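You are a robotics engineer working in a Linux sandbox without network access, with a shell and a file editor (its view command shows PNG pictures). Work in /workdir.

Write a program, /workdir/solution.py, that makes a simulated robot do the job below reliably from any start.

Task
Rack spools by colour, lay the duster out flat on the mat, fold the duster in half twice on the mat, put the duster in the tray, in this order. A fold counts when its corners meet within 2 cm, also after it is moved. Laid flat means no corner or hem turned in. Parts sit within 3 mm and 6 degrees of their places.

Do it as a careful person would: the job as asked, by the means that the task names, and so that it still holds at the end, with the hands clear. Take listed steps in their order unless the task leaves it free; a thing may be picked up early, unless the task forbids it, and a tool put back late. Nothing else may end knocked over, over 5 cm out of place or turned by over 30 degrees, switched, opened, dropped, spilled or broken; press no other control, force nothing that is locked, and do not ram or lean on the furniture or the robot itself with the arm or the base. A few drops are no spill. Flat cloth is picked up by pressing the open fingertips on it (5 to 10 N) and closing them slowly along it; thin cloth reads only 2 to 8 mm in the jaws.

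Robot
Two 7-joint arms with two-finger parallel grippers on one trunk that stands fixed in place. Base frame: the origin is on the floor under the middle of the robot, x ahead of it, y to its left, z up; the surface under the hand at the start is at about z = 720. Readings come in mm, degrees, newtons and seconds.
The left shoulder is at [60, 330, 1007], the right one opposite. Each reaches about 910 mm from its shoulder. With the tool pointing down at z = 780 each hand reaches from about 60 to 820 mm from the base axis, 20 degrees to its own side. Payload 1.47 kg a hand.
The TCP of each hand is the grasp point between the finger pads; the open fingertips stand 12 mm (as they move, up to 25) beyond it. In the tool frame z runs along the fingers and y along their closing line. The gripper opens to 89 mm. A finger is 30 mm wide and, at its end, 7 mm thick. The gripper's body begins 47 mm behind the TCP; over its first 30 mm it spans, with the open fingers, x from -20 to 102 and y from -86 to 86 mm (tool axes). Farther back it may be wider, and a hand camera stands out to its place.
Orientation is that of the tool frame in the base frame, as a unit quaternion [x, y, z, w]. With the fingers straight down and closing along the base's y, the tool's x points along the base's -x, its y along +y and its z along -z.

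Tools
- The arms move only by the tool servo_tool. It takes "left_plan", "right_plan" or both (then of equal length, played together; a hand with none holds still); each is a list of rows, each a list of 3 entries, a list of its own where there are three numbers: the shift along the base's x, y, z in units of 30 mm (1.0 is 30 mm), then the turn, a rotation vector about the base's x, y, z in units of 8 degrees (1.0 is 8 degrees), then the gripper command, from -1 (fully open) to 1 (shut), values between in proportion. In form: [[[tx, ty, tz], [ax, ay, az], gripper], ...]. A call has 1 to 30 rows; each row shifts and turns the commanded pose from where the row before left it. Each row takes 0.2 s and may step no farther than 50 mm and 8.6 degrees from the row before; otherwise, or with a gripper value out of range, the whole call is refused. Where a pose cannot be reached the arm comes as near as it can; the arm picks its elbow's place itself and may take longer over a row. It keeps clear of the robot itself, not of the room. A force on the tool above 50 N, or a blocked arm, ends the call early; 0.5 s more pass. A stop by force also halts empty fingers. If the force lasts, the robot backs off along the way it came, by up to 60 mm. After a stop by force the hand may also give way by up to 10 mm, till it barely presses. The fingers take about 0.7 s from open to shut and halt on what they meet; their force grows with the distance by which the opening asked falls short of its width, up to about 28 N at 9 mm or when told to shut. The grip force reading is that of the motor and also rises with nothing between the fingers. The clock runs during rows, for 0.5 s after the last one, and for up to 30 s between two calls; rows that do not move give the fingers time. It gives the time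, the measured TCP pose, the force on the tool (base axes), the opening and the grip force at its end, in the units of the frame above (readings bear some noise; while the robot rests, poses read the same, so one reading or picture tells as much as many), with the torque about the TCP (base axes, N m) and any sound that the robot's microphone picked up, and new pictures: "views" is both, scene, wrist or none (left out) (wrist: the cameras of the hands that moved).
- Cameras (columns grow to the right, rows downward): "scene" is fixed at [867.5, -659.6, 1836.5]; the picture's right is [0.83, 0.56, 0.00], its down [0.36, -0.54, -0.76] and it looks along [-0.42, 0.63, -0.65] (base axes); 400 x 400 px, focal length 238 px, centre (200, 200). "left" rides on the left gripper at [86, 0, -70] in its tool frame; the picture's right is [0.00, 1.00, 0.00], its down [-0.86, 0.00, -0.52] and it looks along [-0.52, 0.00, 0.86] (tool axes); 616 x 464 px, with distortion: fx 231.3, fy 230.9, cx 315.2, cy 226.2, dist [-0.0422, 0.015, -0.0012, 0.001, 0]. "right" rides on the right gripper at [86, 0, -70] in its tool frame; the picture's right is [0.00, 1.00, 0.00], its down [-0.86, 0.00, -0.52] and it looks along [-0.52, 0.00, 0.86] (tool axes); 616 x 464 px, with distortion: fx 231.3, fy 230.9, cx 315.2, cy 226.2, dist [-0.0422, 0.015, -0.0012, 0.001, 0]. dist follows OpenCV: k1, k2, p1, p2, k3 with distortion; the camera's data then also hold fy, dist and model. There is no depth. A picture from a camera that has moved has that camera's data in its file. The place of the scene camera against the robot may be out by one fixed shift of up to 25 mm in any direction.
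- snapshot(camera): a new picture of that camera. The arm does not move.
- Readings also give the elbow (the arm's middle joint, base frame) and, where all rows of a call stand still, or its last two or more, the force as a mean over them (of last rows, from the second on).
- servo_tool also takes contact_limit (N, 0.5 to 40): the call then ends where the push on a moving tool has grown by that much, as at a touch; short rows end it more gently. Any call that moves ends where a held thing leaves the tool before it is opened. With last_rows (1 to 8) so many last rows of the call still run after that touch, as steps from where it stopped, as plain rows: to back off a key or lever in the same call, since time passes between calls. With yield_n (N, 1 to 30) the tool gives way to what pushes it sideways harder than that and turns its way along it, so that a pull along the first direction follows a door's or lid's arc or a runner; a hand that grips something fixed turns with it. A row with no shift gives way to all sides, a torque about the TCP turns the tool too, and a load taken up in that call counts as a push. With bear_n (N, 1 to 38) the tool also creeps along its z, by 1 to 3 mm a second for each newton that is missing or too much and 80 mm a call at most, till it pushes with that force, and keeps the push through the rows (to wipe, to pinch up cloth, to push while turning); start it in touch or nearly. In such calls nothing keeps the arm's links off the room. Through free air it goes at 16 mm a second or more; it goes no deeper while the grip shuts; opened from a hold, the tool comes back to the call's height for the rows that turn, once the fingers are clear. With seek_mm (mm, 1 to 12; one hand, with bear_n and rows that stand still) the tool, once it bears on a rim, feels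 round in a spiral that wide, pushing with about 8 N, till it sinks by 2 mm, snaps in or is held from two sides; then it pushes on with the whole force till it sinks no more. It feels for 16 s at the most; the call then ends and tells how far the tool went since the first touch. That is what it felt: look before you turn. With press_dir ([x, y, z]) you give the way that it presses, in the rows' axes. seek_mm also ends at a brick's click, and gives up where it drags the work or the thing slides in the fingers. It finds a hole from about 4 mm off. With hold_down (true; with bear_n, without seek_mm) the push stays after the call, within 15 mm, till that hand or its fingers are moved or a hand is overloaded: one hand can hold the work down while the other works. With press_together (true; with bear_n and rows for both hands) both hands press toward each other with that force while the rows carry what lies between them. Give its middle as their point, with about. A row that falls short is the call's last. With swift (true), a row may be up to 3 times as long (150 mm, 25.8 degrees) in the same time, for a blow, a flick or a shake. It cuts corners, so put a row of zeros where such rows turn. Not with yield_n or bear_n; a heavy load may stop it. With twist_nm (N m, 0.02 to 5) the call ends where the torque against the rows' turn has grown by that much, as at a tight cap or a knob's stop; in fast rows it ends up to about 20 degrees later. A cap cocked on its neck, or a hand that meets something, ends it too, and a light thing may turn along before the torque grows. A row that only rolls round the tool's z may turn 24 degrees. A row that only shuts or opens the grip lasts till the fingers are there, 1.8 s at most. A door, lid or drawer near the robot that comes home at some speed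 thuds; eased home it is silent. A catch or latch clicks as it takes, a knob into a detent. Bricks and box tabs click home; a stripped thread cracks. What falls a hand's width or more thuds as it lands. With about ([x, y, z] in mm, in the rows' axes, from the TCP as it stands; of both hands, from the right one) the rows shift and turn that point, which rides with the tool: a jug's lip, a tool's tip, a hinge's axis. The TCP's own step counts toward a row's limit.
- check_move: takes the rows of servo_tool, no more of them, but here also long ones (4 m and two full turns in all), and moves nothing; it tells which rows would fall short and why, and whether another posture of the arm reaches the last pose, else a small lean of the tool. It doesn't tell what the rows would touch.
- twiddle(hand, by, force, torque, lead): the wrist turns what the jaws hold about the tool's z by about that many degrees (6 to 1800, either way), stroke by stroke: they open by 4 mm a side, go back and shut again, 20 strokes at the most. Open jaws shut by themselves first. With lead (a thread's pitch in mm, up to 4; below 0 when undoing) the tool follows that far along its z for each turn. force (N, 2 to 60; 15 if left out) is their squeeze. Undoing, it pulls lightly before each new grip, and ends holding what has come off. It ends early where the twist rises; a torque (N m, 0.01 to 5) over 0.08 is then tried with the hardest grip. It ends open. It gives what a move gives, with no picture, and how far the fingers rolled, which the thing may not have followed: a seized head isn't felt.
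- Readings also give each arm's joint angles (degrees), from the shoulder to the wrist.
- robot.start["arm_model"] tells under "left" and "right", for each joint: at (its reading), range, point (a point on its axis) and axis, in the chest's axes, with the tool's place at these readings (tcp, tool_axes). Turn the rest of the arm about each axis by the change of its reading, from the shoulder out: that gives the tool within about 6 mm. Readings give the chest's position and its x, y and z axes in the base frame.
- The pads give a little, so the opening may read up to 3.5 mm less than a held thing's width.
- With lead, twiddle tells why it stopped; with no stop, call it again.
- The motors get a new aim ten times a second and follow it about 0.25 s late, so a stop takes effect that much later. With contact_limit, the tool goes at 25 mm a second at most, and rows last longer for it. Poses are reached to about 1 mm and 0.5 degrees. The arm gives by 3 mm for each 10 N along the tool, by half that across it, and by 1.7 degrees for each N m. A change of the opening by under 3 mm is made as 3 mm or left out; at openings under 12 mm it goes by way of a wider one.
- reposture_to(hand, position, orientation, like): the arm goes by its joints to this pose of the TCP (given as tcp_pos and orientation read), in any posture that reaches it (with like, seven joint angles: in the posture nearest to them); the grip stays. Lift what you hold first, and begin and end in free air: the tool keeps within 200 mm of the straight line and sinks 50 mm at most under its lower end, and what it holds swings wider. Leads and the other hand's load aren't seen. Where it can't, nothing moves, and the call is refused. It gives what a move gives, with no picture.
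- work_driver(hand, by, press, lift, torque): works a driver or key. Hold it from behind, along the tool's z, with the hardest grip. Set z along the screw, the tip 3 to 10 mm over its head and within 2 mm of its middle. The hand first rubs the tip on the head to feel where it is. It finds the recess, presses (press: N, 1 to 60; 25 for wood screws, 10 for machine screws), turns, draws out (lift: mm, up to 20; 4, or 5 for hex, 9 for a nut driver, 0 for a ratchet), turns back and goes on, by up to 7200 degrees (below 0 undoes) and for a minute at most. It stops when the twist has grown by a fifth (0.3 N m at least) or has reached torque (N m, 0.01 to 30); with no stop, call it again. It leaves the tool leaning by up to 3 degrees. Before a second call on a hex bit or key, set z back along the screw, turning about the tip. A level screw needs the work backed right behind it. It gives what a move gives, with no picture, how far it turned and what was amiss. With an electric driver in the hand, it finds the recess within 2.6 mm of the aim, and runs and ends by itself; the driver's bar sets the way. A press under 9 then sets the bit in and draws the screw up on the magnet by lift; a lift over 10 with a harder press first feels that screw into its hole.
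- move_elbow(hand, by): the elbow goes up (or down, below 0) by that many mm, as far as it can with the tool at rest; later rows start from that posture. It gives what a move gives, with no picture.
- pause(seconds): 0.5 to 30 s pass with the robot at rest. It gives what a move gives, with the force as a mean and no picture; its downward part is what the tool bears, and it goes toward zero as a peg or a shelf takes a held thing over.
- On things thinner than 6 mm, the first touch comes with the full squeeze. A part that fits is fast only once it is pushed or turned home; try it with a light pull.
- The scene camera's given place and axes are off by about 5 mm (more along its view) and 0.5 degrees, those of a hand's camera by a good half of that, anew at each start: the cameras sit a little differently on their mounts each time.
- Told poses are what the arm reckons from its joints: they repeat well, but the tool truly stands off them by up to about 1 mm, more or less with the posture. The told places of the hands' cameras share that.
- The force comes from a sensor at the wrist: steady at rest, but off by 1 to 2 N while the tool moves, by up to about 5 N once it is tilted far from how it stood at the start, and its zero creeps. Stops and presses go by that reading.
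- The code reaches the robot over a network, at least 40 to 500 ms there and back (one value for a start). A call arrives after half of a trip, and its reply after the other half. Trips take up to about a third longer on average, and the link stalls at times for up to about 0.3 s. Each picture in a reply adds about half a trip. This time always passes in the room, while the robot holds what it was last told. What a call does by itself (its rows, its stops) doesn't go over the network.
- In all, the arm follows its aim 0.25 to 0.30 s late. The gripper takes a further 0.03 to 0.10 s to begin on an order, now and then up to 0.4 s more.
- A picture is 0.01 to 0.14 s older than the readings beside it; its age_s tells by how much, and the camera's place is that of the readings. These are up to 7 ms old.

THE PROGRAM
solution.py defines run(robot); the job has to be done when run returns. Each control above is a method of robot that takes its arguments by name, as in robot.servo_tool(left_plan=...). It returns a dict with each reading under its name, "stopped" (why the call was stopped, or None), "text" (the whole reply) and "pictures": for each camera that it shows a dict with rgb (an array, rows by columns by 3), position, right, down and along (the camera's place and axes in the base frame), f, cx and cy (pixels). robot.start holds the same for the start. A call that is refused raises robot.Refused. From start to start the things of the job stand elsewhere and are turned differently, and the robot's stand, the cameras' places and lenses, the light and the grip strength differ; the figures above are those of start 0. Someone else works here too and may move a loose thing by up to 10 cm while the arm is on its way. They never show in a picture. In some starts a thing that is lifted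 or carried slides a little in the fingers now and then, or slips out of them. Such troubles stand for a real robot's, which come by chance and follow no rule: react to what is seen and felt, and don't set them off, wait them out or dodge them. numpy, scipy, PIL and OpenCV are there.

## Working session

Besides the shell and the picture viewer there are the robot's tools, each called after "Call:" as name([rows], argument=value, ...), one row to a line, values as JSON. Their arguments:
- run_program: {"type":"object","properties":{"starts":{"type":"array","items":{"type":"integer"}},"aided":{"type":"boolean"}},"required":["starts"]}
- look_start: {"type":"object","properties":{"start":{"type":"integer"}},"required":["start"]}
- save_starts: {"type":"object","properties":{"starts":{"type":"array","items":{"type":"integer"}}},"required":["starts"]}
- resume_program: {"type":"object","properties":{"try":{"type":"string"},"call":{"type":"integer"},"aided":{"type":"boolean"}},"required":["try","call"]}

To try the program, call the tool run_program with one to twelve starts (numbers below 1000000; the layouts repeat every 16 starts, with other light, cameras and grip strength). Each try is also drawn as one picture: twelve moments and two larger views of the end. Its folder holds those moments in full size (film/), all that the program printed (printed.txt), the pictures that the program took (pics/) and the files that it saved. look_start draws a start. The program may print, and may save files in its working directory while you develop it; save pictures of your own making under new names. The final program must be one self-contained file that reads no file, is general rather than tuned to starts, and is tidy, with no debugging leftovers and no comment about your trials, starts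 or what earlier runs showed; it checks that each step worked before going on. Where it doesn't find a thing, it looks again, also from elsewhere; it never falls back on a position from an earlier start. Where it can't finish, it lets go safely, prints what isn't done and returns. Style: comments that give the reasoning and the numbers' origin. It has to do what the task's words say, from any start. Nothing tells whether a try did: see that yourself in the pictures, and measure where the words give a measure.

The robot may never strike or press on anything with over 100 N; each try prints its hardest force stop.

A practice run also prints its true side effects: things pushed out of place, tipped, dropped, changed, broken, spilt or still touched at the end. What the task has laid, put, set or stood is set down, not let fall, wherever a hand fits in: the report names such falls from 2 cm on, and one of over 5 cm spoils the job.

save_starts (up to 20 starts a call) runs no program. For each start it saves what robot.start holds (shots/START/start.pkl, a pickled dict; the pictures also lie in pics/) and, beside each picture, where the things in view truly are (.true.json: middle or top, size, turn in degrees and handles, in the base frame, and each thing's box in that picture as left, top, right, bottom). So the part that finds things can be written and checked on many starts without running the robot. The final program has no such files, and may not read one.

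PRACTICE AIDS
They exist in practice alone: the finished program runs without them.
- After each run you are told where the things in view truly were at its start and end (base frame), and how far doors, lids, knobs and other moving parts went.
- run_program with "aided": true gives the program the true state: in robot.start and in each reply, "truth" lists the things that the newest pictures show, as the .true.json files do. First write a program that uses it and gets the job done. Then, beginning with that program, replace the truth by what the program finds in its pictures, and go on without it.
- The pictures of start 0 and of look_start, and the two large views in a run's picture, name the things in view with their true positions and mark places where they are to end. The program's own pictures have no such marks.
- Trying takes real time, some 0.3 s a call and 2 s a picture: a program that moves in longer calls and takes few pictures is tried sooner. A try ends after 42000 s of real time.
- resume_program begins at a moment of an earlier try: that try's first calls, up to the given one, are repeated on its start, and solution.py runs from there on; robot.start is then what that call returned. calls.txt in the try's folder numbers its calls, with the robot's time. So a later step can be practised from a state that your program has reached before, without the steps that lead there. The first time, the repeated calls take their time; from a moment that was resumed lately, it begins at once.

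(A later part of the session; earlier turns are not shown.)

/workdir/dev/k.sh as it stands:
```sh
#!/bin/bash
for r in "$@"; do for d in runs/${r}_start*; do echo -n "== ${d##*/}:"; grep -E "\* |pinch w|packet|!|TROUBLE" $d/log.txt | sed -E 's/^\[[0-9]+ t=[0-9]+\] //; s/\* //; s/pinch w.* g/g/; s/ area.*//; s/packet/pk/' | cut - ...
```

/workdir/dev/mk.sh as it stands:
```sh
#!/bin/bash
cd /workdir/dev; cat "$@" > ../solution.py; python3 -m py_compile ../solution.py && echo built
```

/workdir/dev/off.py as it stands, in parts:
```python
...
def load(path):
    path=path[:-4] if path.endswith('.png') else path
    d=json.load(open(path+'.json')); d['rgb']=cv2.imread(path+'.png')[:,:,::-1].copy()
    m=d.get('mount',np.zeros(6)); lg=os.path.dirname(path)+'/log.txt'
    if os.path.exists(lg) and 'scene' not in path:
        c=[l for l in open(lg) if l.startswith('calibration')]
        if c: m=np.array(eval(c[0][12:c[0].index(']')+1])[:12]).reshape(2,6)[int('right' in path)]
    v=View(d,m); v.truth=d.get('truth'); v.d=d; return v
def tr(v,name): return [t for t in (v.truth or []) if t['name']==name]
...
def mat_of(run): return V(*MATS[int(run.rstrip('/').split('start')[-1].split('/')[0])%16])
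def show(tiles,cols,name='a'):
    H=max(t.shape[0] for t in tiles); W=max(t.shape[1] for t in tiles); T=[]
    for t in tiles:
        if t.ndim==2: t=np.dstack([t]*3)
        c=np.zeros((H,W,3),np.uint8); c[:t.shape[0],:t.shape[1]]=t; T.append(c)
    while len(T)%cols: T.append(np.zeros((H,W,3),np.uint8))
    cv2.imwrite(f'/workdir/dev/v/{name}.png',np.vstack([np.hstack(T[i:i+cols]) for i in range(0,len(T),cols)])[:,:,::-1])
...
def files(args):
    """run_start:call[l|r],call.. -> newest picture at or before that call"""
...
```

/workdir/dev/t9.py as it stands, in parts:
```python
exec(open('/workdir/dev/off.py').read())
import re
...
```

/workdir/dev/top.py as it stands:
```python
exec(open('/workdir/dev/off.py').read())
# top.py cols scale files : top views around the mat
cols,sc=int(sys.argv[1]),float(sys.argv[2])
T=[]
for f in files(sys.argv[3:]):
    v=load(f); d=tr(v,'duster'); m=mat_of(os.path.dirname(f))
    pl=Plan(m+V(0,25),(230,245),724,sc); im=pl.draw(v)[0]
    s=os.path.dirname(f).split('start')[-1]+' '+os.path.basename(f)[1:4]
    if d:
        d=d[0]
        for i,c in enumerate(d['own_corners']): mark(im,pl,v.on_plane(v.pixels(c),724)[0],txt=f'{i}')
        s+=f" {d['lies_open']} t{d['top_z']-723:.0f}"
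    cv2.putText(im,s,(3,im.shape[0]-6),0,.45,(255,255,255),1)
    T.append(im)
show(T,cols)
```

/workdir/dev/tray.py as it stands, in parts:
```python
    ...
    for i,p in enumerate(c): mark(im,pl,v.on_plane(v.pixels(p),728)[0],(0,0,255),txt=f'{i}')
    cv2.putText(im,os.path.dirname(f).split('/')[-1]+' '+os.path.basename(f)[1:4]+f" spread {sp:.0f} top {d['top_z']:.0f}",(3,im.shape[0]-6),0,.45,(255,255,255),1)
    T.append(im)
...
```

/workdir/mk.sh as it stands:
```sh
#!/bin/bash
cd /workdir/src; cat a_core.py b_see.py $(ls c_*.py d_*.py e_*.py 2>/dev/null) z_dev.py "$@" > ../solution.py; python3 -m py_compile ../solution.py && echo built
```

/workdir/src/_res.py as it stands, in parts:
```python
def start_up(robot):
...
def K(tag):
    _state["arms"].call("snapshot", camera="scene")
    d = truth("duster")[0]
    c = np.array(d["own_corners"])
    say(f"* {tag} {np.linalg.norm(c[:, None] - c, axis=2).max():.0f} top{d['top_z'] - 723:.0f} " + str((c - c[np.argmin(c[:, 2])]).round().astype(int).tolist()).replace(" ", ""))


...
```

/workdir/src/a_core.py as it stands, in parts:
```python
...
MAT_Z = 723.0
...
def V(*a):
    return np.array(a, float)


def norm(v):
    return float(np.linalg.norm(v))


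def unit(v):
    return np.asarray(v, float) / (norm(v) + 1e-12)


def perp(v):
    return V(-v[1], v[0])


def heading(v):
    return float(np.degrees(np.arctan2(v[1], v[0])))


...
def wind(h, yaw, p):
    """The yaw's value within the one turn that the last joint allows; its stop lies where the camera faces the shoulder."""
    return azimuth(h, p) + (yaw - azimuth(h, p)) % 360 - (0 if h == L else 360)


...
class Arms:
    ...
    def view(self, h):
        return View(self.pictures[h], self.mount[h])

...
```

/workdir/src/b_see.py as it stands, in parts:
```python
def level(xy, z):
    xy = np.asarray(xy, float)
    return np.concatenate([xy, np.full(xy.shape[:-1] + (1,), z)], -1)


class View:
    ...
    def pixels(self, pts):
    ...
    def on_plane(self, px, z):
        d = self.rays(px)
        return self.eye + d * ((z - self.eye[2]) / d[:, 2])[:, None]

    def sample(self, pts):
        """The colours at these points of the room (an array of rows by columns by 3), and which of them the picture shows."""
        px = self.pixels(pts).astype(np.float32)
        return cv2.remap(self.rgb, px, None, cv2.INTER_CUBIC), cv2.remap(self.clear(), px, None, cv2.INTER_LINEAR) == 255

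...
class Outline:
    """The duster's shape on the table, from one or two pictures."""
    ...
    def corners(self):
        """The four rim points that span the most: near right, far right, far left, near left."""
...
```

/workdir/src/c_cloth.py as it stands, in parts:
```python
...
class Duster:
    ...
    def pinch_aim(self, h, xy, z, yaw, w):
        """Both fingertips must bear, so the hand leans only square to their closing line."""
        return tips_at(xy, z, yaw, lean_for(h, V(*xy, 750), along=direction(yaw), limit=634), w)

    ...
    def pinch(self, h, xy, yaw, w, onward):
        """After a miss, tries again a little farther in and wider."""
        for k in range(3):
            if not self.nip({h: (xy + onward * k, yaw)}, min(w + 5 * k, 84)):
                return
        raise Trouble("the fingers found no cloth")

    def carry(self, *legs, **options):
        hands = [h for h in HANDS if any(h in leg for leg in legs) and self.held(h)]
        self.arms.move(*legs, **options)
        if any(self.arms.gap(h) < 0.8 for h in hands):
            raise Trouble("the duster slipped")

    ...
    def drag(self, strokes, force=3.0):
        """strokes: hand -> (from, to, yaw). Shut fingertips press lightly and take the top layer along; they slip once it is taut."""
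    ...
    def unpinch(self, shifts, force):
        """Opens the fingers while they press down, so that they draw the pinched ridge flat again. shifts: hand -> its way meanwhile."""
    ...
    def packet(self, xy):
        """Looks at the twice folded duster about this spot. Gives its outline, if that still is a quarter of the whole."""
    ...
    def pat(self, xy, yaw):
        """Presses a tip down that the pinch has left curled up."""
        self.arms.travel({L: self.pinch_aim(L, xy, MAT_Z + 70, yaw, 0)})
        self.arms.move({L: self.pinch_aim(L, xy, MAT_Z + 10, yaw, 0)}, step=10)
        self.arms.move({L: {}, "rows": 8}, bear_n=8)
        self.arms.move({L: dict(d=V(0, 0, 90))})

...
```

```bash
cd /workdir; python3 dev/sm.py 081
```

```text
== 0:
  @10 .26 g2.1 len370 g2.8 span401 tri@38 adv59 g2.1 @61=.94/f24 p13 @67=.99/f10 p02 @73=.99/f8 p13 @79=1.0/f4 FLAT g2.4/2.4 F1@87 pk@94=32 g3.8 pk@106=15 DUSTER done pk@107=15 pk@112=14
== 1:
  @10 .31 g2.0 len377 g2.3 span396 tri@38 adv50 g2.0 @62=.93/f35 p13 @68=.99/f14 p02 @74=1.0/f15 p13 @80=1.0/f43 p02 @86=1.0/f42 p13 @92=1.0/f2 FLAT g2.7/0.0 !97 stopped in row 3 (right hand): the held thing left the t X(stopped in row 3 (right hand): h)
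== 2:
  @9 .28 g2.6 len358 g2.6 span393 tri@37 adv58 g2.9 @60=.89/f69 p13 @66=1.0/f3 FLAT g2.6/2.6 F1@74 pk@81=29 g3.5 pk@93=29 DUSTER done pk@94=29 pk@99=29
== 3:
  @10 .24 g2.0 len383 g2.5 span399 tri@39 adv56 g2.0 @63=.96/f10 p13 @69=1.0/f7 p02 @75=1.0/f4 FLAT g2.5/2.5 F1@83 pk@90=20 g3.9 pk@102=15 DUSTER done pk@103=15 pk@108=15
== 5:
  @9 .31 g3.5 len365 g10.5 span386 tri@37 adv61 g2.8 @60=.87/f56 p13 @66=.87/f42 p03 @72=.96/f41 p13 @78=.91/f57 p02 @84=.94/f43 p13 @90=.93/f52 p02 @96=.96/f38 p13 @102=.94/f13 X(duster does not come flat)
== 6:
  @9 .27 g2.0 len344 g2.0 span398 tri@37 adv8 adv40 !51 stopped in row 2 (right hand): the force on the tool pas X(stopped in row 2 (right hand): f)
== 8:
  @10 .29 g2.0 len334 g12.0 span340 X(hands do not hold two corners)
  @44 .47 g3.1 len330 g2.8 span357 tri@67 adv41 adv45 g3.1 @97=.65/f44 p13 @103=.71/f42 p02 @109=.75/f48 p13 @115=.72/f44 p02 @121=.74/f66 p13 @127=.88/f30 p02 @133=.92/f40 p13 @139=.98/f20 X(duster does not come flat)
== 9:
  @10 .33 g2.5 len359 g2.8 span395 tri@38 adv64 g1.9 @62=.94/f42 p13 @68=1.0/f2 FLAT g2.5/2.8 F1@76 !80 left hand out of reach, approached as far as the arm can X(out of reach)
== 10:
  @9 .27 g2.0 len342 g2.0 span399 tri@37 adv31 adv66 g2.0 @67=.88/f46 p13 @73=.96/f14 p03 @79=.93/f20 p13 @85=.92/f21 p02 @91=.95/f11 p03 @97=.95/f12 p13 @103=.96/f11 p02 @109=.96/f8 X(duster does not come flat)
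== 11:
  @9 .3 g1.6 len335 g2.3 span394 tri@37 adv21 adv59 g2.3 !54 stopped in row 19 (left hand): the held thing left the t X(stopped in row 19 (left hand): h)
== 12:
  @10 .3 g1.9 len331 g2.7 span366 tri@38 adv45 adv47 g1.9 @68=.78/f48 p03 @74=.94/f14 p13 @80=1.0/f12 p02 @86=.99/f13 p13 @92=.99/f13 p02 @98=.99/f13 p13 @104=1.0/f14 p02 @110=1.0/f15 X(duster does not come flat)
== 14:
  @10 .27 g2.0 len323 g4.1 span335 X(hands do not hold two corners)
  @44 .51 g3.1 len252 g2.4 len278 g3.1 len305 !84 stopped in row 2 (right hand): the held thing left the t g2.0 span321 X(hands do not hold two corners)
```

```bash
cd /workdir && for s in 0 2 3; do echo "== $s"; grep -E "fold 1|packet" runs/081_start$s/log.txt | sed -E 's/ t=[0-9]+//; s/area [0-9.]+ //' | cut -c1-150; done; echo; tail -7 runs/081_start6/log.txt | cut -c1-250; echo; tail -5 runs/081_start9/log.txt | cut -c1-330;  echo; tail -8 runs/081_start1/log.txt | cut -c1-220; python3 dev/top.py 4 1.35 081s1:80r,86r,92r 081s12:110r 081s10:67r,73r,79r,109r 081s5:60r,72r 081s0:61r 081s3:63r
```

```text
== 0
[87] fold 1 open 0.49 top 747 [[470,197,724],[466,195,724],[468,-80,735],[485,-70,723]]
[94] packet [144. 154.] fill 0.96 open 0.28 top 741 [[476,-97,738],[477,-91,737],[472,-83,733],[485,-70,723]]
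[106] packet [146. 155.] fill 0.90 open 0.26 top 745 [[663,284,730],[666,276,732],[656,281,725],[657,285,725]]
[107] packet [146. 155.] fill 0.90 open 0.26 top 745 [[663,284,730],[666,276,732],[656,281,725],[657,285,725]]
[112] packet [146. 154.] fill 0.90 open 0.26 top 745 [[664,284,729],[667,276,731],[657,281,725],[658,285,725]]
== 2
[74] fold 1 open 0.49 top 747 [[525,97,724],[523,90,740],[517,-180,724],[528,-173,724]]
[81] packet [142. 154.] fill 0.96 open 0.28 top 740 [[523,-200,731],[546,-183,725],[524,-185,725],[528,-173,723]]
[93] packet [150. 153.] fill 0.86 open 0.25 top 757 [[715,170,735],[721,167,725],[714,181,725],[704,190,725]]
[94] packet [150. 154.] fill 0.86 open 0.25 top 757 [[715,170,735],[721,167,725],[714,181,725],[704,190,725]]
[99] packet [150. 154.] fill 0.87 open 0.25 top 756 [[715,170,730],[721,166,725],[715,181,725],[705,190,725]]
== 3
[83] fold 1 open 0.49 top 748 [[371,149,724],[367,144,724],[366,-132,724],[368,-124,724]]
[90] packet [141. 153.] fill 0.96 open 0.28 top 744 [[370,-143,728],[369,-130,728],[369,-134,724],[368,-124,724]]
[102] packet [146. 153.] fill 0.90 open 0.25 top 749 [[552,234,733],[553,237,732],[546,238,725],[544,244,725]]
[103] packet [146. 153.] fill 0.90 open 0.25 top 749 [[552,234,733],[553,237,732],[546,238,725],[544,244,725]]
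[108] packet [146. 153.] fill 0.91 open 0.25 top 749 [[553,233,731],[553,236,729],[547,238,725],[545,244,725]]

[43 t=128] drawn area 36.2 open 0.48 top 743 [[416,467,743],[587,254,732],[414,61,736],[571,292,741]]
[43 t=128] advance 8
[47 t=134] drag | r [518, 311, 752] y-0 l14,20 F[0.3, 0.1, 0.6] g0.0
[49 t=137] drawn area 36.2 open 0.48 top 747 [[416,467,743],[589,255,732],[426,66,724],[580,302,740]]
[49 t=137] advance 40
   ! 51 stopped in row 2 (right hand): the force on the tool passed its limit at 63 N (the readings are from after the stop); the commanded pose is now the measured one
[51 t=142] TROUBLE stopped in row 2 (right hand): the force on the tool passed its limit at 63 N (the readings are from after the stop); the commanded pose is now the measured one | l [416, 446, 754] y270 l0,-0 F[-0.5, 0.0, 0.0] g2.0 | r [552, 276, 8

[72 t=203] pinch w56 | l [606, 113, 750] y93 l0,0 F[0.1, 0.3, 6.2] g2.5 | r [625, -128, 749] y-267 l0,0 F[-0.8, -0.2, 7.1] g2.8
[76 t=217] fold 1 area 40.3 open 0.49 top 746 [[465,146,724],[463,146,726],[464,-131,724],[466,-128,724]]
[76 t=217] width 269 depth 151 right 150
   ! 80 left hand out of reach, approached as far as the arm can: row 5 (row 5: the arm is stretched; short by 7.0 mm and 0.0 degrees)
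[80 t=231] TROUBLE out of reach | l [626, -123, 757] y270 l-0,-0 F[0.7, 0.0, 0.0] g29.4 | r [480, -426, 1000] y-90 l-0,0 F[0.0, -0.3, 0.1] g88.3

[86 t=217] pair (1, 3)
[90 t=224] drag | l [428, 109, 748] y-6 l0,-0 F[1.7, -1.5, 3.0] g0.0 | r [716, -135, 749] y-7 l-0,-0 F[-1.1, 1.3, 2.8] g0.0
[92 t=228] LOOK smooth 5 area 80.4 open 1.0 top 728 [[715,130,728],[417,118,724],[432,-159,725],[729,-141,725]]
[92 t=228] sides [289. 272. 294. 276.] gaps [1. 1. 1. 2.] dents [1. 2. 1. 1.] off [-21.   8.] fault 2.2
[92 t=228] FLAT
[96 t=242] pinch w56 | l [566, 108, 749] y92 l0,-0 F[-1.2, -0.5, 7.2] g2.7 | r [578, -134, 749] y-268 l-0,-0 F[-0.9, -0.5, 6.9] g0.0
   ! 97 stopped in row 3 (right hand): the held thing left the tool; the commanded pose is now the measured one
[97 t=243] TROUBLE stopped in row 3 (right hand): the held thing left the tool; the commanded pose is now the measured one | l [566, 108, 749] y92 l0,-0 F[-0.7, 0.6, 1.1] g2.3 | r [575, -135, 802] y-267 l-0,-0 F[0.4, 0.1
```

View /workdir/dev/v/a.png

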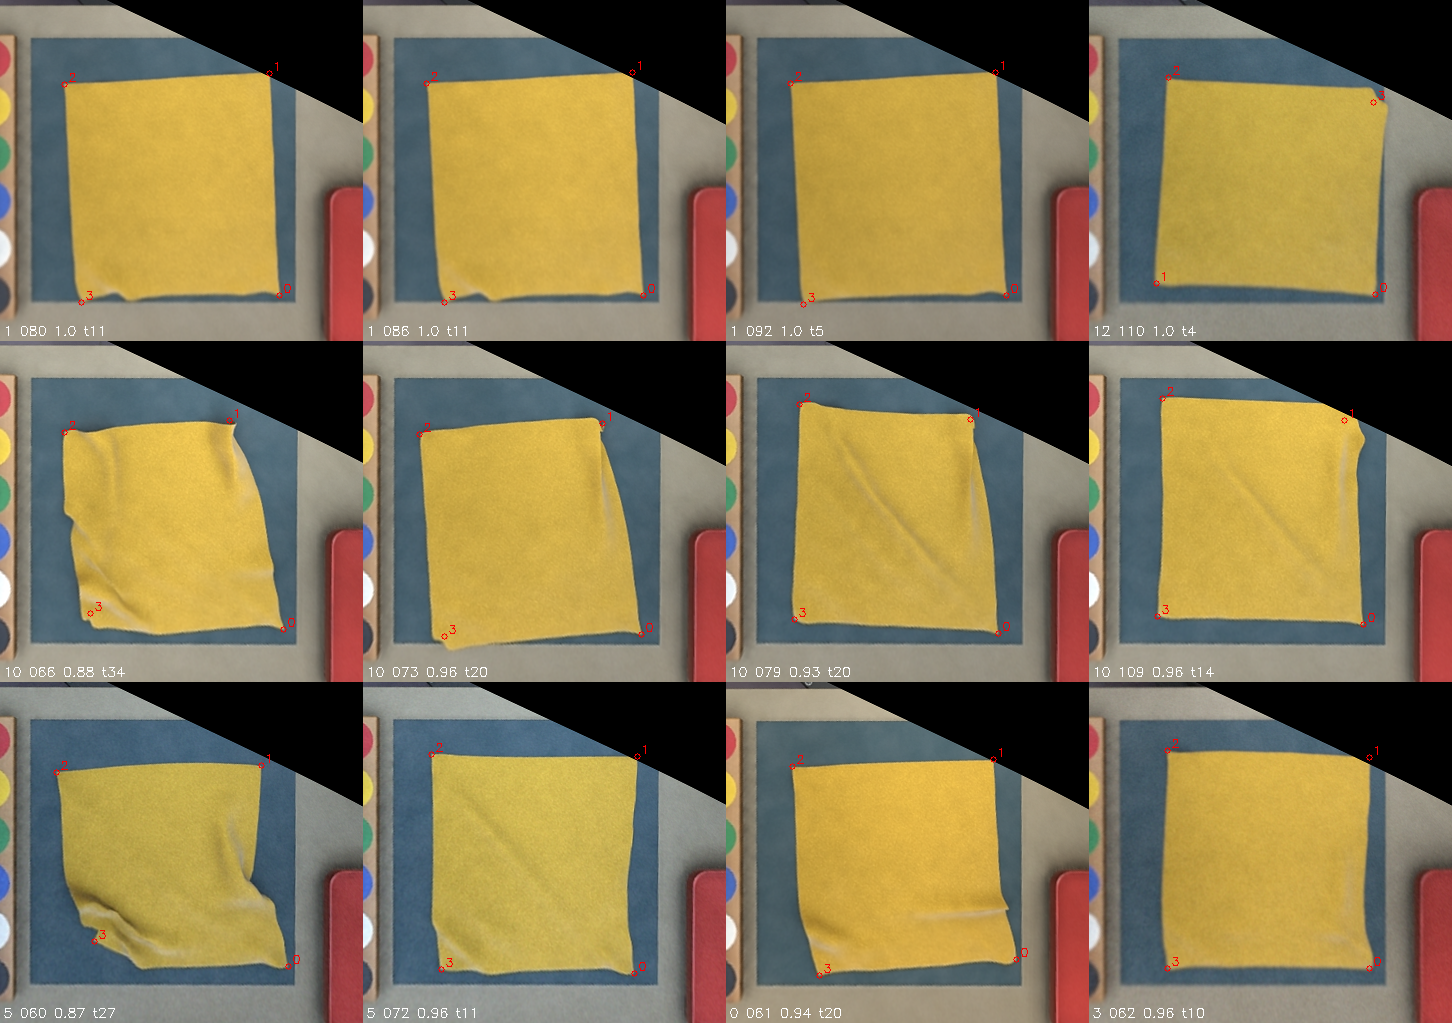

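```bash
cd /workdir && tail -1 runs/081_start6/log.txt | cut -c160-400; grep -E "corner|trail|pinch" runs/081_start8/log.txt | cut -c1-150 | head -9;  python3 dev/top.py 5 1.6 081s8:24r,44l,54r 081s14:24r,44l 072s4:24r,44l,58r 081s12:24r,38r 081s6:23r,37r,43r,49r 081s5:23r
```

```text
now the measured one | l [416, 446, 754] y270 l0,-0 F[-0.5, 0.0, 0.0] g2.0 | r [552, 276, 814] y-253 l-23,76 F[-0.7, -0.1, 1.3] g47.6
[10 t=25] corner [510. 454.] out 31
[20 t=45] pinch w40 | l [542, 473, 746] y205 l0,0 F[0.0, 0.4, 6.5] g2.0
[25 t=67] trail area 30.2 open 0.41 top 773 [[529,330,742],[539,85,724],[466,-5,773],[542,100,724]]
[29 t=75] pinch w56 | r [497, -1, 749] y-117 l0,0 F[0.4, 1.6, 6.7] g12.0
[35 t=93] TROUBLE the hands do not hold two corners | l [467, 217, 754] y270 l0,0 F[0.1, 0.1, -0.1] g2.0 | r [467, -97, 754] y-90 l0,0 F[0.6, 0.3, 0.2
[44 t=111] corner [ 439. -135.] out -140
[48 t=123] pinch w40 | l [455, -122, 749] y40 l-0,0 F[-2.3, 3.3, 7.0] g3.1
[54 t=149] trail area 21.2 open 0.28 top 769 [[529,-28,724],[474,101,724],[529,327,735],[476,92,725]]
[58 t=162] pinch w56 | r [548, -1, 748] y-116 l0,0 F[0.1, 1.4, 7.0] g2.8
```

View /workdir/dev/v/a.png

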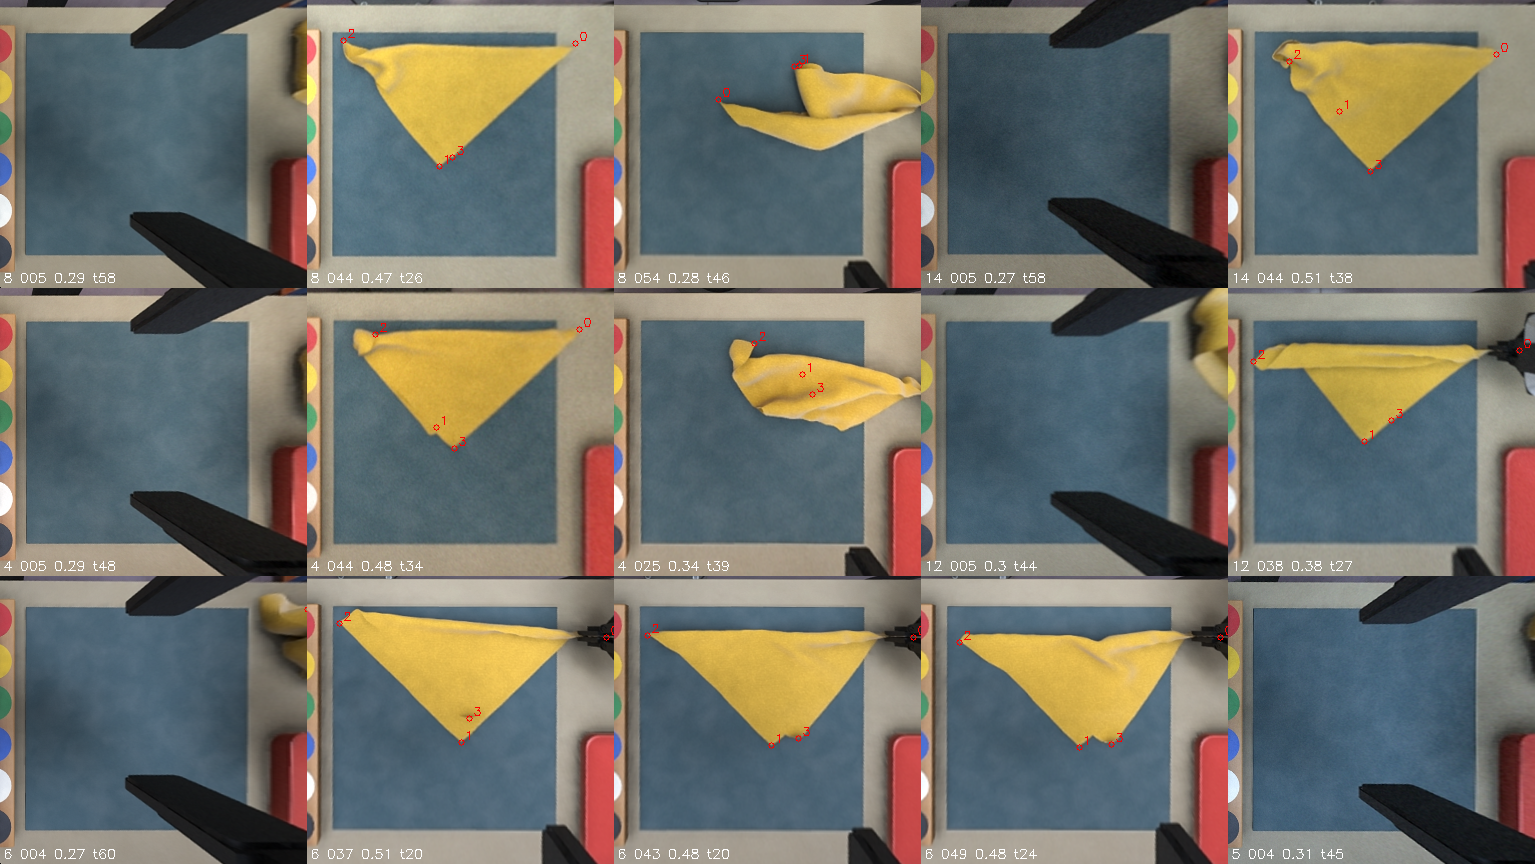

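```bash
cd /workdir && python3 dev/top.py 4 1.2 072s10:73r,81r 081s0:79r,87r 081s2:66r,74r 081s3:75r,83r;  grep -hE "pinch w56 \| l|width|sides" runs/072_start10/log.txt runs/081_start[023]/log.txt | grep -B1 -A1 "pinch" | cut -c1-150; grep -n "lean_for\|def " src/d_spool.py | cut -c1-170
```

```text
[73 t=192] sides [293. 275. 293. 276.] gaps [2. 6. 1. 2.] dents [2. 2. 1. 2.] off [ -1. -13.] fault 3.7
[77 t=206] pinch w56 | l [600, 31, 749] y89 l0,-0 F[-0.5, -0.8, 6.5] g2.4 | r [604, -214, 748] y-271 l1,0 F[-0.2, 0.4, 7.1] g2.4
[81 t=221] width 266 depth 152 right 147
--
[79 t=212] sides [294. 277. 289. 275.] gaps [1. 5. 1. 1.] dents [4. 2. 4. 1.] off [-20.   4.] fault 3.7
[83 t=227] pinch w56 | l [613, 164, 749] y94 l0,-1 F[-0.4, -0.2, 6.8] g2.4 | r [632, -82, 749] y-265 l0,0 F[-0.2, 0.6, 6.3] g2.4
[87 t=242] width 267 depth 153 right 151
--
[66 t=186] sides [293. 268. 289. 273.] gaps [1. 1. 5. 4.] dents [1. 1. 1. 1.] off [-15.   7.] fault 2.7
[70 t=201] pinch w56 | l [662, 59, 749] y90 l1,-0 F[0.1, 0.3, 6.8] g2.6 | r [672, -182, 749] y-270 l0,0 F[-1.9, -0.8, 7.4] g2.6
[74 t=215] width 262 depth 153 right 150
--
[75 t=189] sides [292. 273. 291. 273.] gaps [0. 4. 0. 1.] dents [3. 2. 4. 1.] off [-11.   3.] fault 3.6
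[79 t=203] pinch w56 | l [516, 115, 749] y89 l0,-0 F[0.6, 0.5, 6.6] g2.5 | r [509, -128, 749] y-270 l1,-0 F[-0.9, -0.9, 6.9] g2.5
[83 t=218] width 269 depth 151 right 146
8:def ring(centre, radius, n=48):
12:def rim_pixels(view, centre, radius, span):
22:def fit_circle(view, centre, radius, span=5.0):
35:def peaks(score, least, apart):
40:def colour_at(view, pts):
45:def find_flanges(view, centre, half, z):
63:def find_discs(view, centre, half):
82:def thread_colour(view, top, others):
94:def find_lying(view, centre, half, z, step):
121:def tone(rgb, white):
128:def merge(items, within):
138:def even_row(marks):
157:    def __init__(self, arms, mat):
163:    def survey(self, shift=(0, 0)):
193:    def floor(self, p, rack=True):
199:    def on_peg(self, top):
202:    def free_pegs(self):
205:    def pairs(self):
211:    def room(self, p, yaw, pitch, w=62):
224:    def grasp(self, top, peg):
230:    def ease(self, top, peg):
236:    def holding(self):
239:    def seize(self, p, yaw, pitch):
250:    def carry(self, stops, yaw, lean):
264:    def take(self, top, peg):
281:    def sight(self, peg):
292:    def put(self, disc, pitch):
312:    def set_down(self, p, yaw, pitch, tip_to=None):
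320:    def release(self):
325:    def fallen(self):
345:    def stand_up(self, centre, axis):
366:    def rack_all(self):
388:    def clear_hand(self):
```

View /workdir/dev/v/a.png

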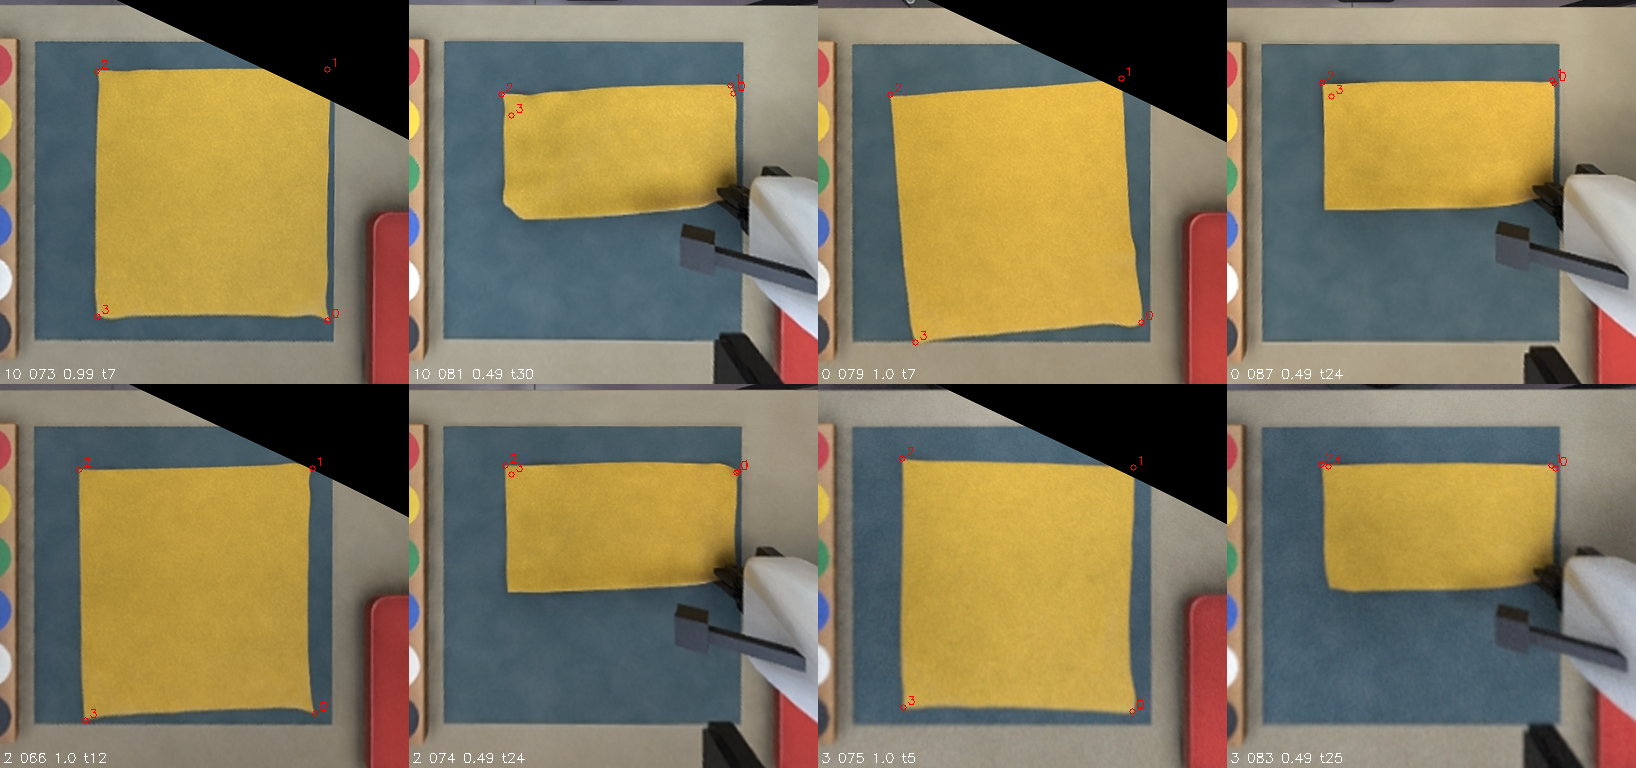

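```bash
cd /workdir && cat > dev/kv.py <<'E'
exec(open('/workdir/dev/off.py').read())
# kv.py cols files : contrast-stretched packet, turned square
T=[]
for f in files(sys.argv[2:]):
    v=load(f); d=tr(v,'duster')[0]; m=mat_of(os.path.dirname(f))
    o=Outline([v],m,727); q=o.corners(); u=unit(q[1]-q[0]); w=perp(u)
    a=np.arange(-12,110,0.5); xy=q[0]+a[:,None,None]*u+a[:,None]*w
    rgb,_=v.sample(level(xy,728)); g=cv2.GaussianBlur(rgb[...,:2].astype(np.float32).mean(-1),(0,0),1.5)
    med=np.median(g[60:,60:]); im=np.dstack([np.clip(150+(g/med-1)*900,0,255).astype(np.uint8)]*3)
    c=np.array(d['own_corners']); sp=np.linalg.norm(c[:,None]-c,axis=2).max()
    for i,p in enumerate(c):
        p=v.on_plane(v.pixels(p),728)[0][:2]-q[0]; pt=(int((p@w+12)*2),int((p@u+12)*2)); cv2.circle(im,pt,2,(255,0,0),1); cv2.putText(im,str(i),(pt[0]+3,pt[1]),0,.4,(255,0,0),1)
    cv2.putText(im,os.path.dirname(f).split('/')[-1]+' '+os.path.basename(f)[1:4]+f" {sp:.0f}",(3,im.shape[0]-6),0,.45,(0,0,255),1)
    T.append(im)
show(T,int(sys.argv[1]))
E
python3 dev/kv.py 6 072s0:99 072s3:95 072s5:128 072s7:100 072s8:94 072s13:99 075s8:99 076s7:99 077s0:99 079s7:99 081s0:112 081s2:99 081s3:108 072s0:88 072s5:117 081s0:94 081s2:81 081s3:90
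```

```text
(no output)
```

View /workdir/dev/v/a.png

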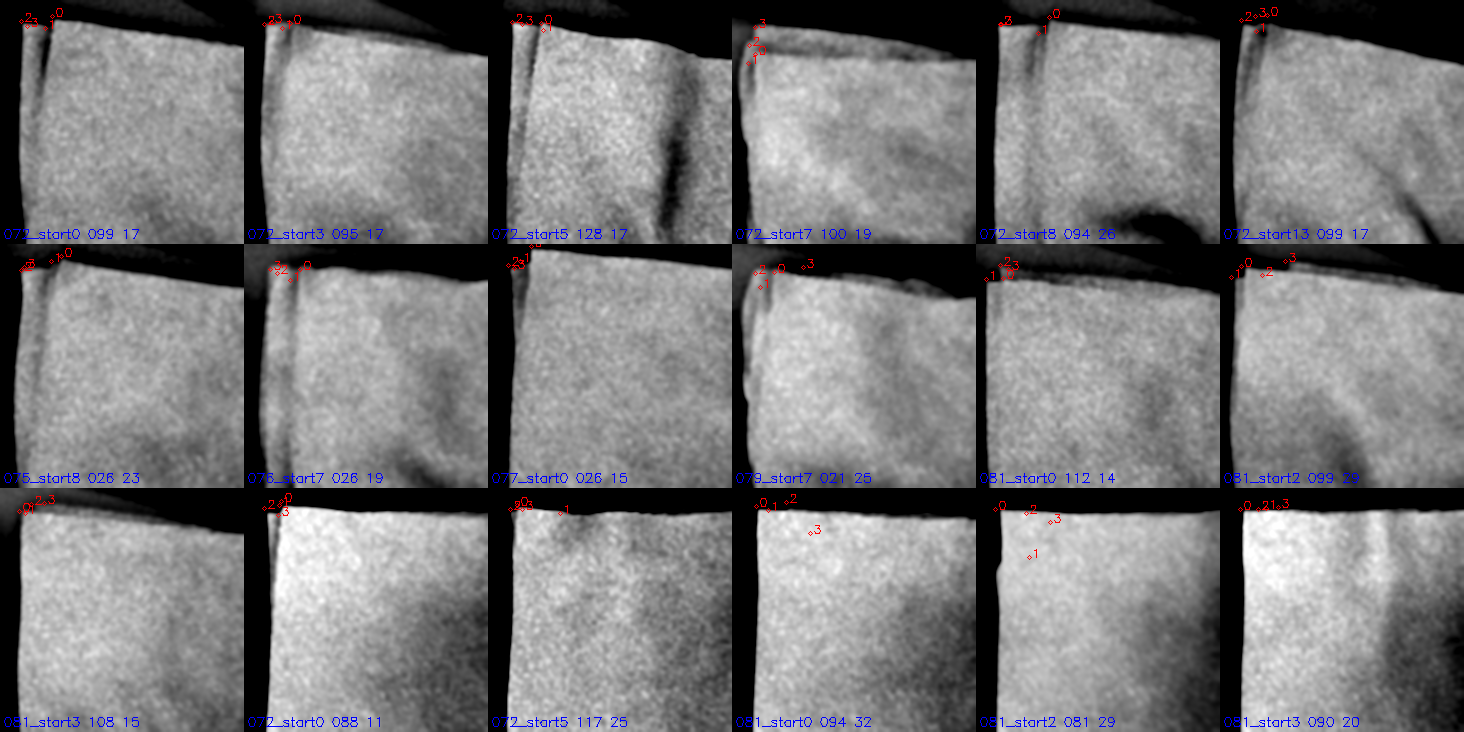

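```bash
cd /workdir && cat > dev/km.py <<'E'
exec(open('/workdir/dev/off.py').read())
def layers(o, view):
    tip = o.corners()[0]
    sides = []
    for end in o.corners()[[1, 3]]:
        u = unit(end - tip)
        along, across = (o.rim - tip) @ u, (o.rim - tip) @ perp(u)
        near = (along > 15) & (along < 75) & (abs(across) < 20)
        slope, shift = np.polyfit(along[near], across[near], 1)
        sides.append((tip + perp(u) * shift, unit(u + perp(u) * slope)))
    out = []
    for (p, u), sign in zip(sides, (1, -1)):
        w = perp(u) * sign
        along, across = np.arange(15, 61.0), np.arange(0, 40.0)
        best = (0, 0)
        for slope in np.arange(-0.2, 0.11, 0.05):
            xy = p + along[:, None, None] * u + (across + slope * along[:, None])[..., None] * w
            grey = view.sample(level(xy, 728))[0][..., :2].mean((0, 2))
            rise = (grey[4:] - grey[:-4]) / grey[4:] - 0.5 * (np.r_[grey[8:], [grey[-1]] * 4] - grey[4:]).clip(0) / grey[4:]
            ok = across[2:-2] + slope * 60 > 6
            k = np.argmax(rise * ok)
            best = max(best, (rise[k] * ok[k], across[k + 2]))
        strip = o.rim[abs((o.rim - p) @ u - 35) < 10]
        d = (strip - p) @ w
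        out.append((best, np.median(d[d > 70]) - np.median(d[d < 70]), w))
    return out
for f in files(sys.argv[1:]):
    v=load(f); d=tr(v,'duster')[0]; m=mat_of(os.path.dirname(f))
    o=Outline([v],m,727); r=layers(o,v)
    c=np.array(d['own_corners']); sp=np.linalg.norm(c[:,None]-c,axis=2).max()
    order=np.argsort(-c[:,2]); s=os.path.dirname(f).split('/')[-1].replace('_start','s')+':'+os.path.basename(f)[1:4]+f' {sp:2.0f}'
    for (b,ch,w) in r:
        t=c[:,:2]@w; s+=f" | step {b[0]*100:4.1f}% @{b[1]:2.0f} chord {ch:.1f} true {np.round(t-t.min()).astype(int)}"
    print(s)
E
python3 dev/km.py 072s0:99 072s3:95 072s5:128 072s7:100 072s8:94 072s13:99 075s8:99 076s7:99 077s0:99 078s8:99 079s7:99 080s0:99 081s0:112 081s2:99 081s3:108 072s0:88 072s3:84 072s7:89 072s8:83 072s13:88 072s5:117 081s0:94 081s2:81 081s3:90
```

```text
072s0:099 17 | step  8.1% @14 chord 140.6 true [16 12  0  3] | step  1.5% @34 chord 150.9 true [0 7 3 5]
072s3:095 17 | step  4.0% @14 chord 138.6 true [13  9  0  3] | step  7.9% @ 2 chord 148.3 true [2 4 1 0]
072s5:128 17 | step  9.5% @16 chord 136.1 true [14 15  0  5] | step  1.8% @15 chord 146.9 true [1 3 0 0]
072s7:100 19 | step  6.4% @ 8 chord 140.3 true [3 0 1 4] | step  8.3% @17 chord 156.1 true [16 19  9  0]
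072s8:094 26 | step  3.0% @23 chord 147.5 true [24 19  0  1] | step  1.7% @ 2 chord 148.6 true [0 7 3 3]
072s13:099 17 | step  3.6% @15 chord 141.7 true [13  7  0  7] | step  1.4% @ 5 chord 145.3 true [1 8 3 0]
075s8:026 23 | step  4.9% @18 chord 141.4 true [19 14  0  1] | step  1.1% @16 chord 148.0 true [0 2 7 5]
076s7:026 19 | step  4.9% @15 chord 142.0 true [15 11  4  0] | step  2.3% @ 4 chord 149.4 true [3 7 2 0]
077s0:026 15 | step  4.5% @ 4 chord 137.0 true [11  6  0  3] | step  1.1% @31 chord 152.7 true [ 0  8 10 10]
078s8:021 20 | step  3.2% @ 2 chord 132.3 true [ 6  4 13  0] | step  1.7% @ 2 chord 152.9 true [ 2  5  0 16]
079s7:021 25 | step  3.7% @18 chord 143.8 true [ 9  2  0 24] | step 17.0% @ 2 chord 148.0 true [ 7 12  5  0]
080s0:021 37 | step  6.5% @ 7 chord 153.5 true [ 9  0 27 37] | step  1.0% @35 chord 149.7 true [0 8 9 4]
081s0:112 14 | step  2.6% @10 chord 143.1 true [ 8  0  7 11] | step 10.3% @ 5 chord 150.5 true [7 9 0 2]
081s2:099 29 | step  2.4% @ 2 chord 146.3 true [ 5  0 16 27] | step 11.6% @ 4 chord 149.9 true [ 5 10  8  0]
081s3:108 15 | step  1.1% @34 chord 142.4 true [ 0  3  6 12] | step  6.5% @ 4 chord 150.6 true [7 8 2 0]
072s0:088 11 | step  6.1% @ 2 chord 137.9 true [9 8 0 7] | step  1.5% @31 chord 148.7 true [0 2 3 6]
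072s3:084 12 | step  0.9% @18 chord 136.5 true [3 9 0 7] | step  1.4% @31 chord 149.1 true [2 3 2 0]
072s7:089 12 | step  4.3% @ 2 chord 134.1 true [2 4 0 1] | step  3.2% @ 2 chord 149.3 true [3 6 5 0]
072s8:083 11 | step  2.8% @ 2 chord 136.0 true [5 8 0 4] | step  1.5% @30 chord 147.6 true [0 5 5 5]
072s13:088 16 | step  2.1% @ 2 chord 136.9 true [ 6  8  0 10] | step  1.1% @30 chord 146.0 true [1 7 4 0]
072s5:117 25 | step  1.8% @36 chord 134.0 true [ 4 25  0  6] | step  2.2% @28 chord 145.4 true [0 3 0 0]
081s0:094 32 | step  0.8% @24 chord 141.5 true [ 0  6 14 26] | step  4.9% @ 2 chord 149.1 true [ 4  5  0 13]
081s2:081 29 | step  0.8% @33 chord 142.0 true [ 0 17 15 27] | step  0.8% @28 chord 148.0 true [ 0 23  1  6]
081s3:090 20 | step  0.8% @32 chord 136.9 true [ 0 13  9 19] | step  1.2% @27 chord 147.2 true [1 1 1 0]
```

```bash
cd /workdir && cat > dev/b1.py <<'E'


def run(robot):
    arms, self = start_up(robot)
    o = self.packet(self.mat + V(-80, -35))
    q = o.corners()
    way = unit(q[2] - q[0])
    spot = q[2] - way * 22
    yaw = wind(L, heading(-way), spot)
    self.pinch(L, spot, yaw, 84, -way * 2)
    K("pinched")
    path = unit(self.tray[:2] - o.centre)
    goal = self.tray[:2] + unit(path + 0.2 * way) * (norm(q[2] - q[0]) / 2 - 22)
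    run = norm(goal - spot)
    for left, height in ((run - 20, 45), (run - 100, 100), (110, 100), (70, 85), (30, 50), (0, 5)):
        self.carry({L: self.pinch_aim(L, goal + (spot - goal) * min(left / run, 1), MAT_Z + height, yaw, 0)}, step=15)
        if left in (110, 0):
            K(f"left{left:.0f}")
    self.unpinch({L: V(0, 0, 0)}, 3)
    K("unpinched")
    o = self.packet(self.tray[:2])
    q = o.corners()
    u = unit(q[1] - q[0])
    a = q[0] + u * 85 + perp(u) * 35
    self.drag({L: (a, a - perp(u) * 10, wind(L, heading(-perp(u)), a))})
    K("stroked")
    self.pat(q[0] + unit(q[2] - q[0]) * 16, yaw)
    K("pat")
    self.packet(self.tray[:2])
E
dev/res2.sh 072 dev/b1.py
```

```text
built
```

Call:
resume_program(try="072_start8", call=83, aided=true)

```text
start 8: the program ran to its end; ended at 286 s after 33 calls; force stops 0; side effects: none; picture: runs/082_start8/film.png
truly, at the start (base frame, mm): spool middle [644.0, -417.0, 746.0], turned -157.0 degrees; spool middle [454.0, -283.0, 746.0], turned 86.0 degrees; spool middle [756.0, -411.0, 746.0], turned -52.0 degrees; spool middle [586.0, -322.0, 746.0], turned -12.0 degrees; spool middle [454.0, -362.0, 746.0], turned -89.0 degrees; spool middle [745.0, -305.0, 746.0], turned 12.0 degrees; duster middle [458.0, 367.0, 737.0], its own corners [[512.0, 455.0, 721.0], [474.0, 385.0, 721.0], [469.0, 346.0, 742.0], [512.0, 395.0, 721.0]], 29% lying open; mat top [600.0, 25.0, 723.0], turned -90.0 degrees; duster tray top [730.0, 350.0, 724.0], turned -90.0 degrees; spool rack middle [605.0, -205.0, 749.0], turned -90.0 degrees; tray middle [730.0, 350.0, 731.0], turned -90.0 degrees
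truly, at the end (base frame, mm): spool middle [644.0, -417.0, 746.0], turned -157.0 degrees; spool middle [454.0, -283.0, 746.0], turned 86.0 degrees; spool middle [756.0, -411.0, 746.0], turned -52.0 degrees; spool middle [586.0, -322.0, 746.0], turned -12.0 degrees; spool middle [454.0, -362.0, 746.0], turned -89.0 degrees; spool middle [745.0, -305.0, 746.0], turned 12.0 degrees; duster middle [727.0, 344.0, 732.0], its own corners [[668.0, 274.0, 732.0], [672.0, 271.0, 730.0], [674.0, 264.0, 725.0], [701.0, 255.0, 729.0]], 24% lying open; mat top [600.0, 25.0, 723.0], turned -90.0 degrees; duster tray top [732.0, 348.0, 724.0], turned -91.0 degrees; tray middle [732.0, 348.0, 731.0], turned -91.0 degrees; spool rack middle [605.0, -205.0, 749.0], turned -90.0 degrees; magnifying glass middle [785.0, 672.0, 729.0], turned -70.0 degrees; mug middle [915.0, 642.0, 767.0], turned -50.0 degrees
```

Call:
resume_program(try="072_start7", call=89, aided=true)

```text
start 7: the program crashed; ended at 268 s after 21 calls; force stops 0; side effects: none; picture: runs/083_start7/film.png
truly, at the start (base frame, mm): spool middle [483.0, -452.0, 746.0], turned 108.0 degrees; spool middle [353.0, -293.0, 746.0], turned 57.0 degrees; spool middle [713.0, -294.0, 746.0], turned 6.0 degrees; spool middle [509.0, -341.0, 746.0], turned 80.0 degrees; spool middle [339.0, -384.0, 746.0], turned -34.0 degrees; spool middle [633.0, -335.0, 746.0], turned -97.0 degrees; duster middle [392.0, 336.0, 736.0], its own corners [[381.0, 451.0, 721.0], [368.0, 342.0, 721.0], [392.0, 291.0, 771.0], [406.0, 389.0, 721.0]], 31% lying open; mat top [500.0, 25.0, 723.0], turned -90.0 degrees; duster tray top [630.0, 350.0, 724.0], turned -90.0 degrees; spool rack middle [505.0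, -205.0, 749.0], turned -90.0 degrees; tray middle [630.0, 350.0, 731.0], turned -90.0 degrees
truly, at the end (base frame, mm): spool middle [483.0, -452.0, 746.0], turned 108.0 degrees; spool middle [353.0, -293.0, 746.0], turned 57.0 degrees; spool middle [713.0, -294.0, 746.0], turned 6.0 degrees; spool middle [509.0, -341.0, 746.0], turned 80.0 degrees; spool middle [339.0, -384.0, 746.0], turned -34.0 degrees; spool middle [633.0, -335.0, 746.0], turned -97.0 degrees; duster middle [620.0, 358.0, 732.0], its own corners [[572.0, 284.0, 732.0], [586.0, 275.0, 727.0], [581.0, 276.0, 725.0], [531.0, 308.0, 725.0]], 27% lying open; mat top [500.0, 25.0, 723.0], turned -90.0 degrees; duster tray top [630.0, 350.0, 724.0], turned -90.0 degrees; tray middle [630.0, 350.0, 731.0], turned -90.0 degrees; spool rack middle [505.0, -205.0, 749.0], turned -90.0 degrees; magnifying glass middle [685.0, 672.0, 729.0], turned -70.0 degrees; mug middle [815.0, 642.0, 767.0], turned -50.0 degrees
Traceback (most recent call last):
  File "solution.py", line 1436, in run
    o = self.packet(self.tray[:2])
  File "solution.py", line 857, in packet
    raise Trouble("the duster is not folded in four")
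<run_path>.Trouble: the duster is not folded in four
```

Call:
resume_program(try="072_start0", call=88, aided=true)

```text
start 0: the program ran to its end; ended at 304 s after 33 calls; force stops 0; side effects: none; picture: runs/084_start0/film.png
truly, at the start (base frame, mm): spool middle [555.0, -374.0, 746.0], turned -101.0 degrees; spool middle [434.0, -334.0, 746.0], turned -98.0 degrees; spool middle [573.0, -455.0, 746.0], turned 7.0 degrees; spool middle [548.0, -297.0, 746.0], turned 128.0 degrees; spool middle [487.0, -427.0, 746.0], turned 179.0 degrees; spool middle [679.0, -333.0, 746.0], turned 95.0 degrees; duster middle [516.0, 349.0, 737.0], its own corners [[547.0, 467.0, 721.0], [516.0, 372.0, 720.0], [438.0, 277.0, 721.0], [550.0, 338.0, 721.0]], 26% lying open; mat top [600.0, 25.0, 723.0], turned -90.0 degrees; duster tray top [730.0, 350.0, 724.0], turned -90.0 degrees; spool rack middle [605.0, -205.0, 749.0], turned -90.0 degrees
truly, at the end (base frame, mm): spool middle [555.0, -374.0, 746.0], turned -101.0 degrees; spool middle [434.0, -334.0, 746.0], turned -98.0 degrees; spool middle [573.0, -455.0, 746.0], turned 7.0 degrees; spool middle [548.0, -297.0, 746.0], turned 128.0 degrees; spool middle [487.0, -427.0, 746.0], turned 179.0 degrees; spool middle [679.0, -333.0, 746.0], turned 95.0 degrees; duster middle [713.0, 355.0, 729.0], its own corners [[651.0, 283.0, 731.0], [661.0, 277.0, 735.0], [662.0, 272.0, 726.0], [662.0, 280.0, 725.0]], 26% lying open; mat top [600.0, 25.0, 723.0], turned -90.0 degrees; duster tray top [724.0, 358.0, 724.0], turned -87.0 degrees; tray middle [724.0, 358.0, 731.0], turned -87.0 degrees; spool rack middle [605.0, -205.0, 749.0], turned -90.0 degrees; magnifying glass middle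 [785.0, 672.0, 729.0], turned -70.0 degrees; mug middle [915.0, 642.0, 767.0], turned -50.0 degrees
```

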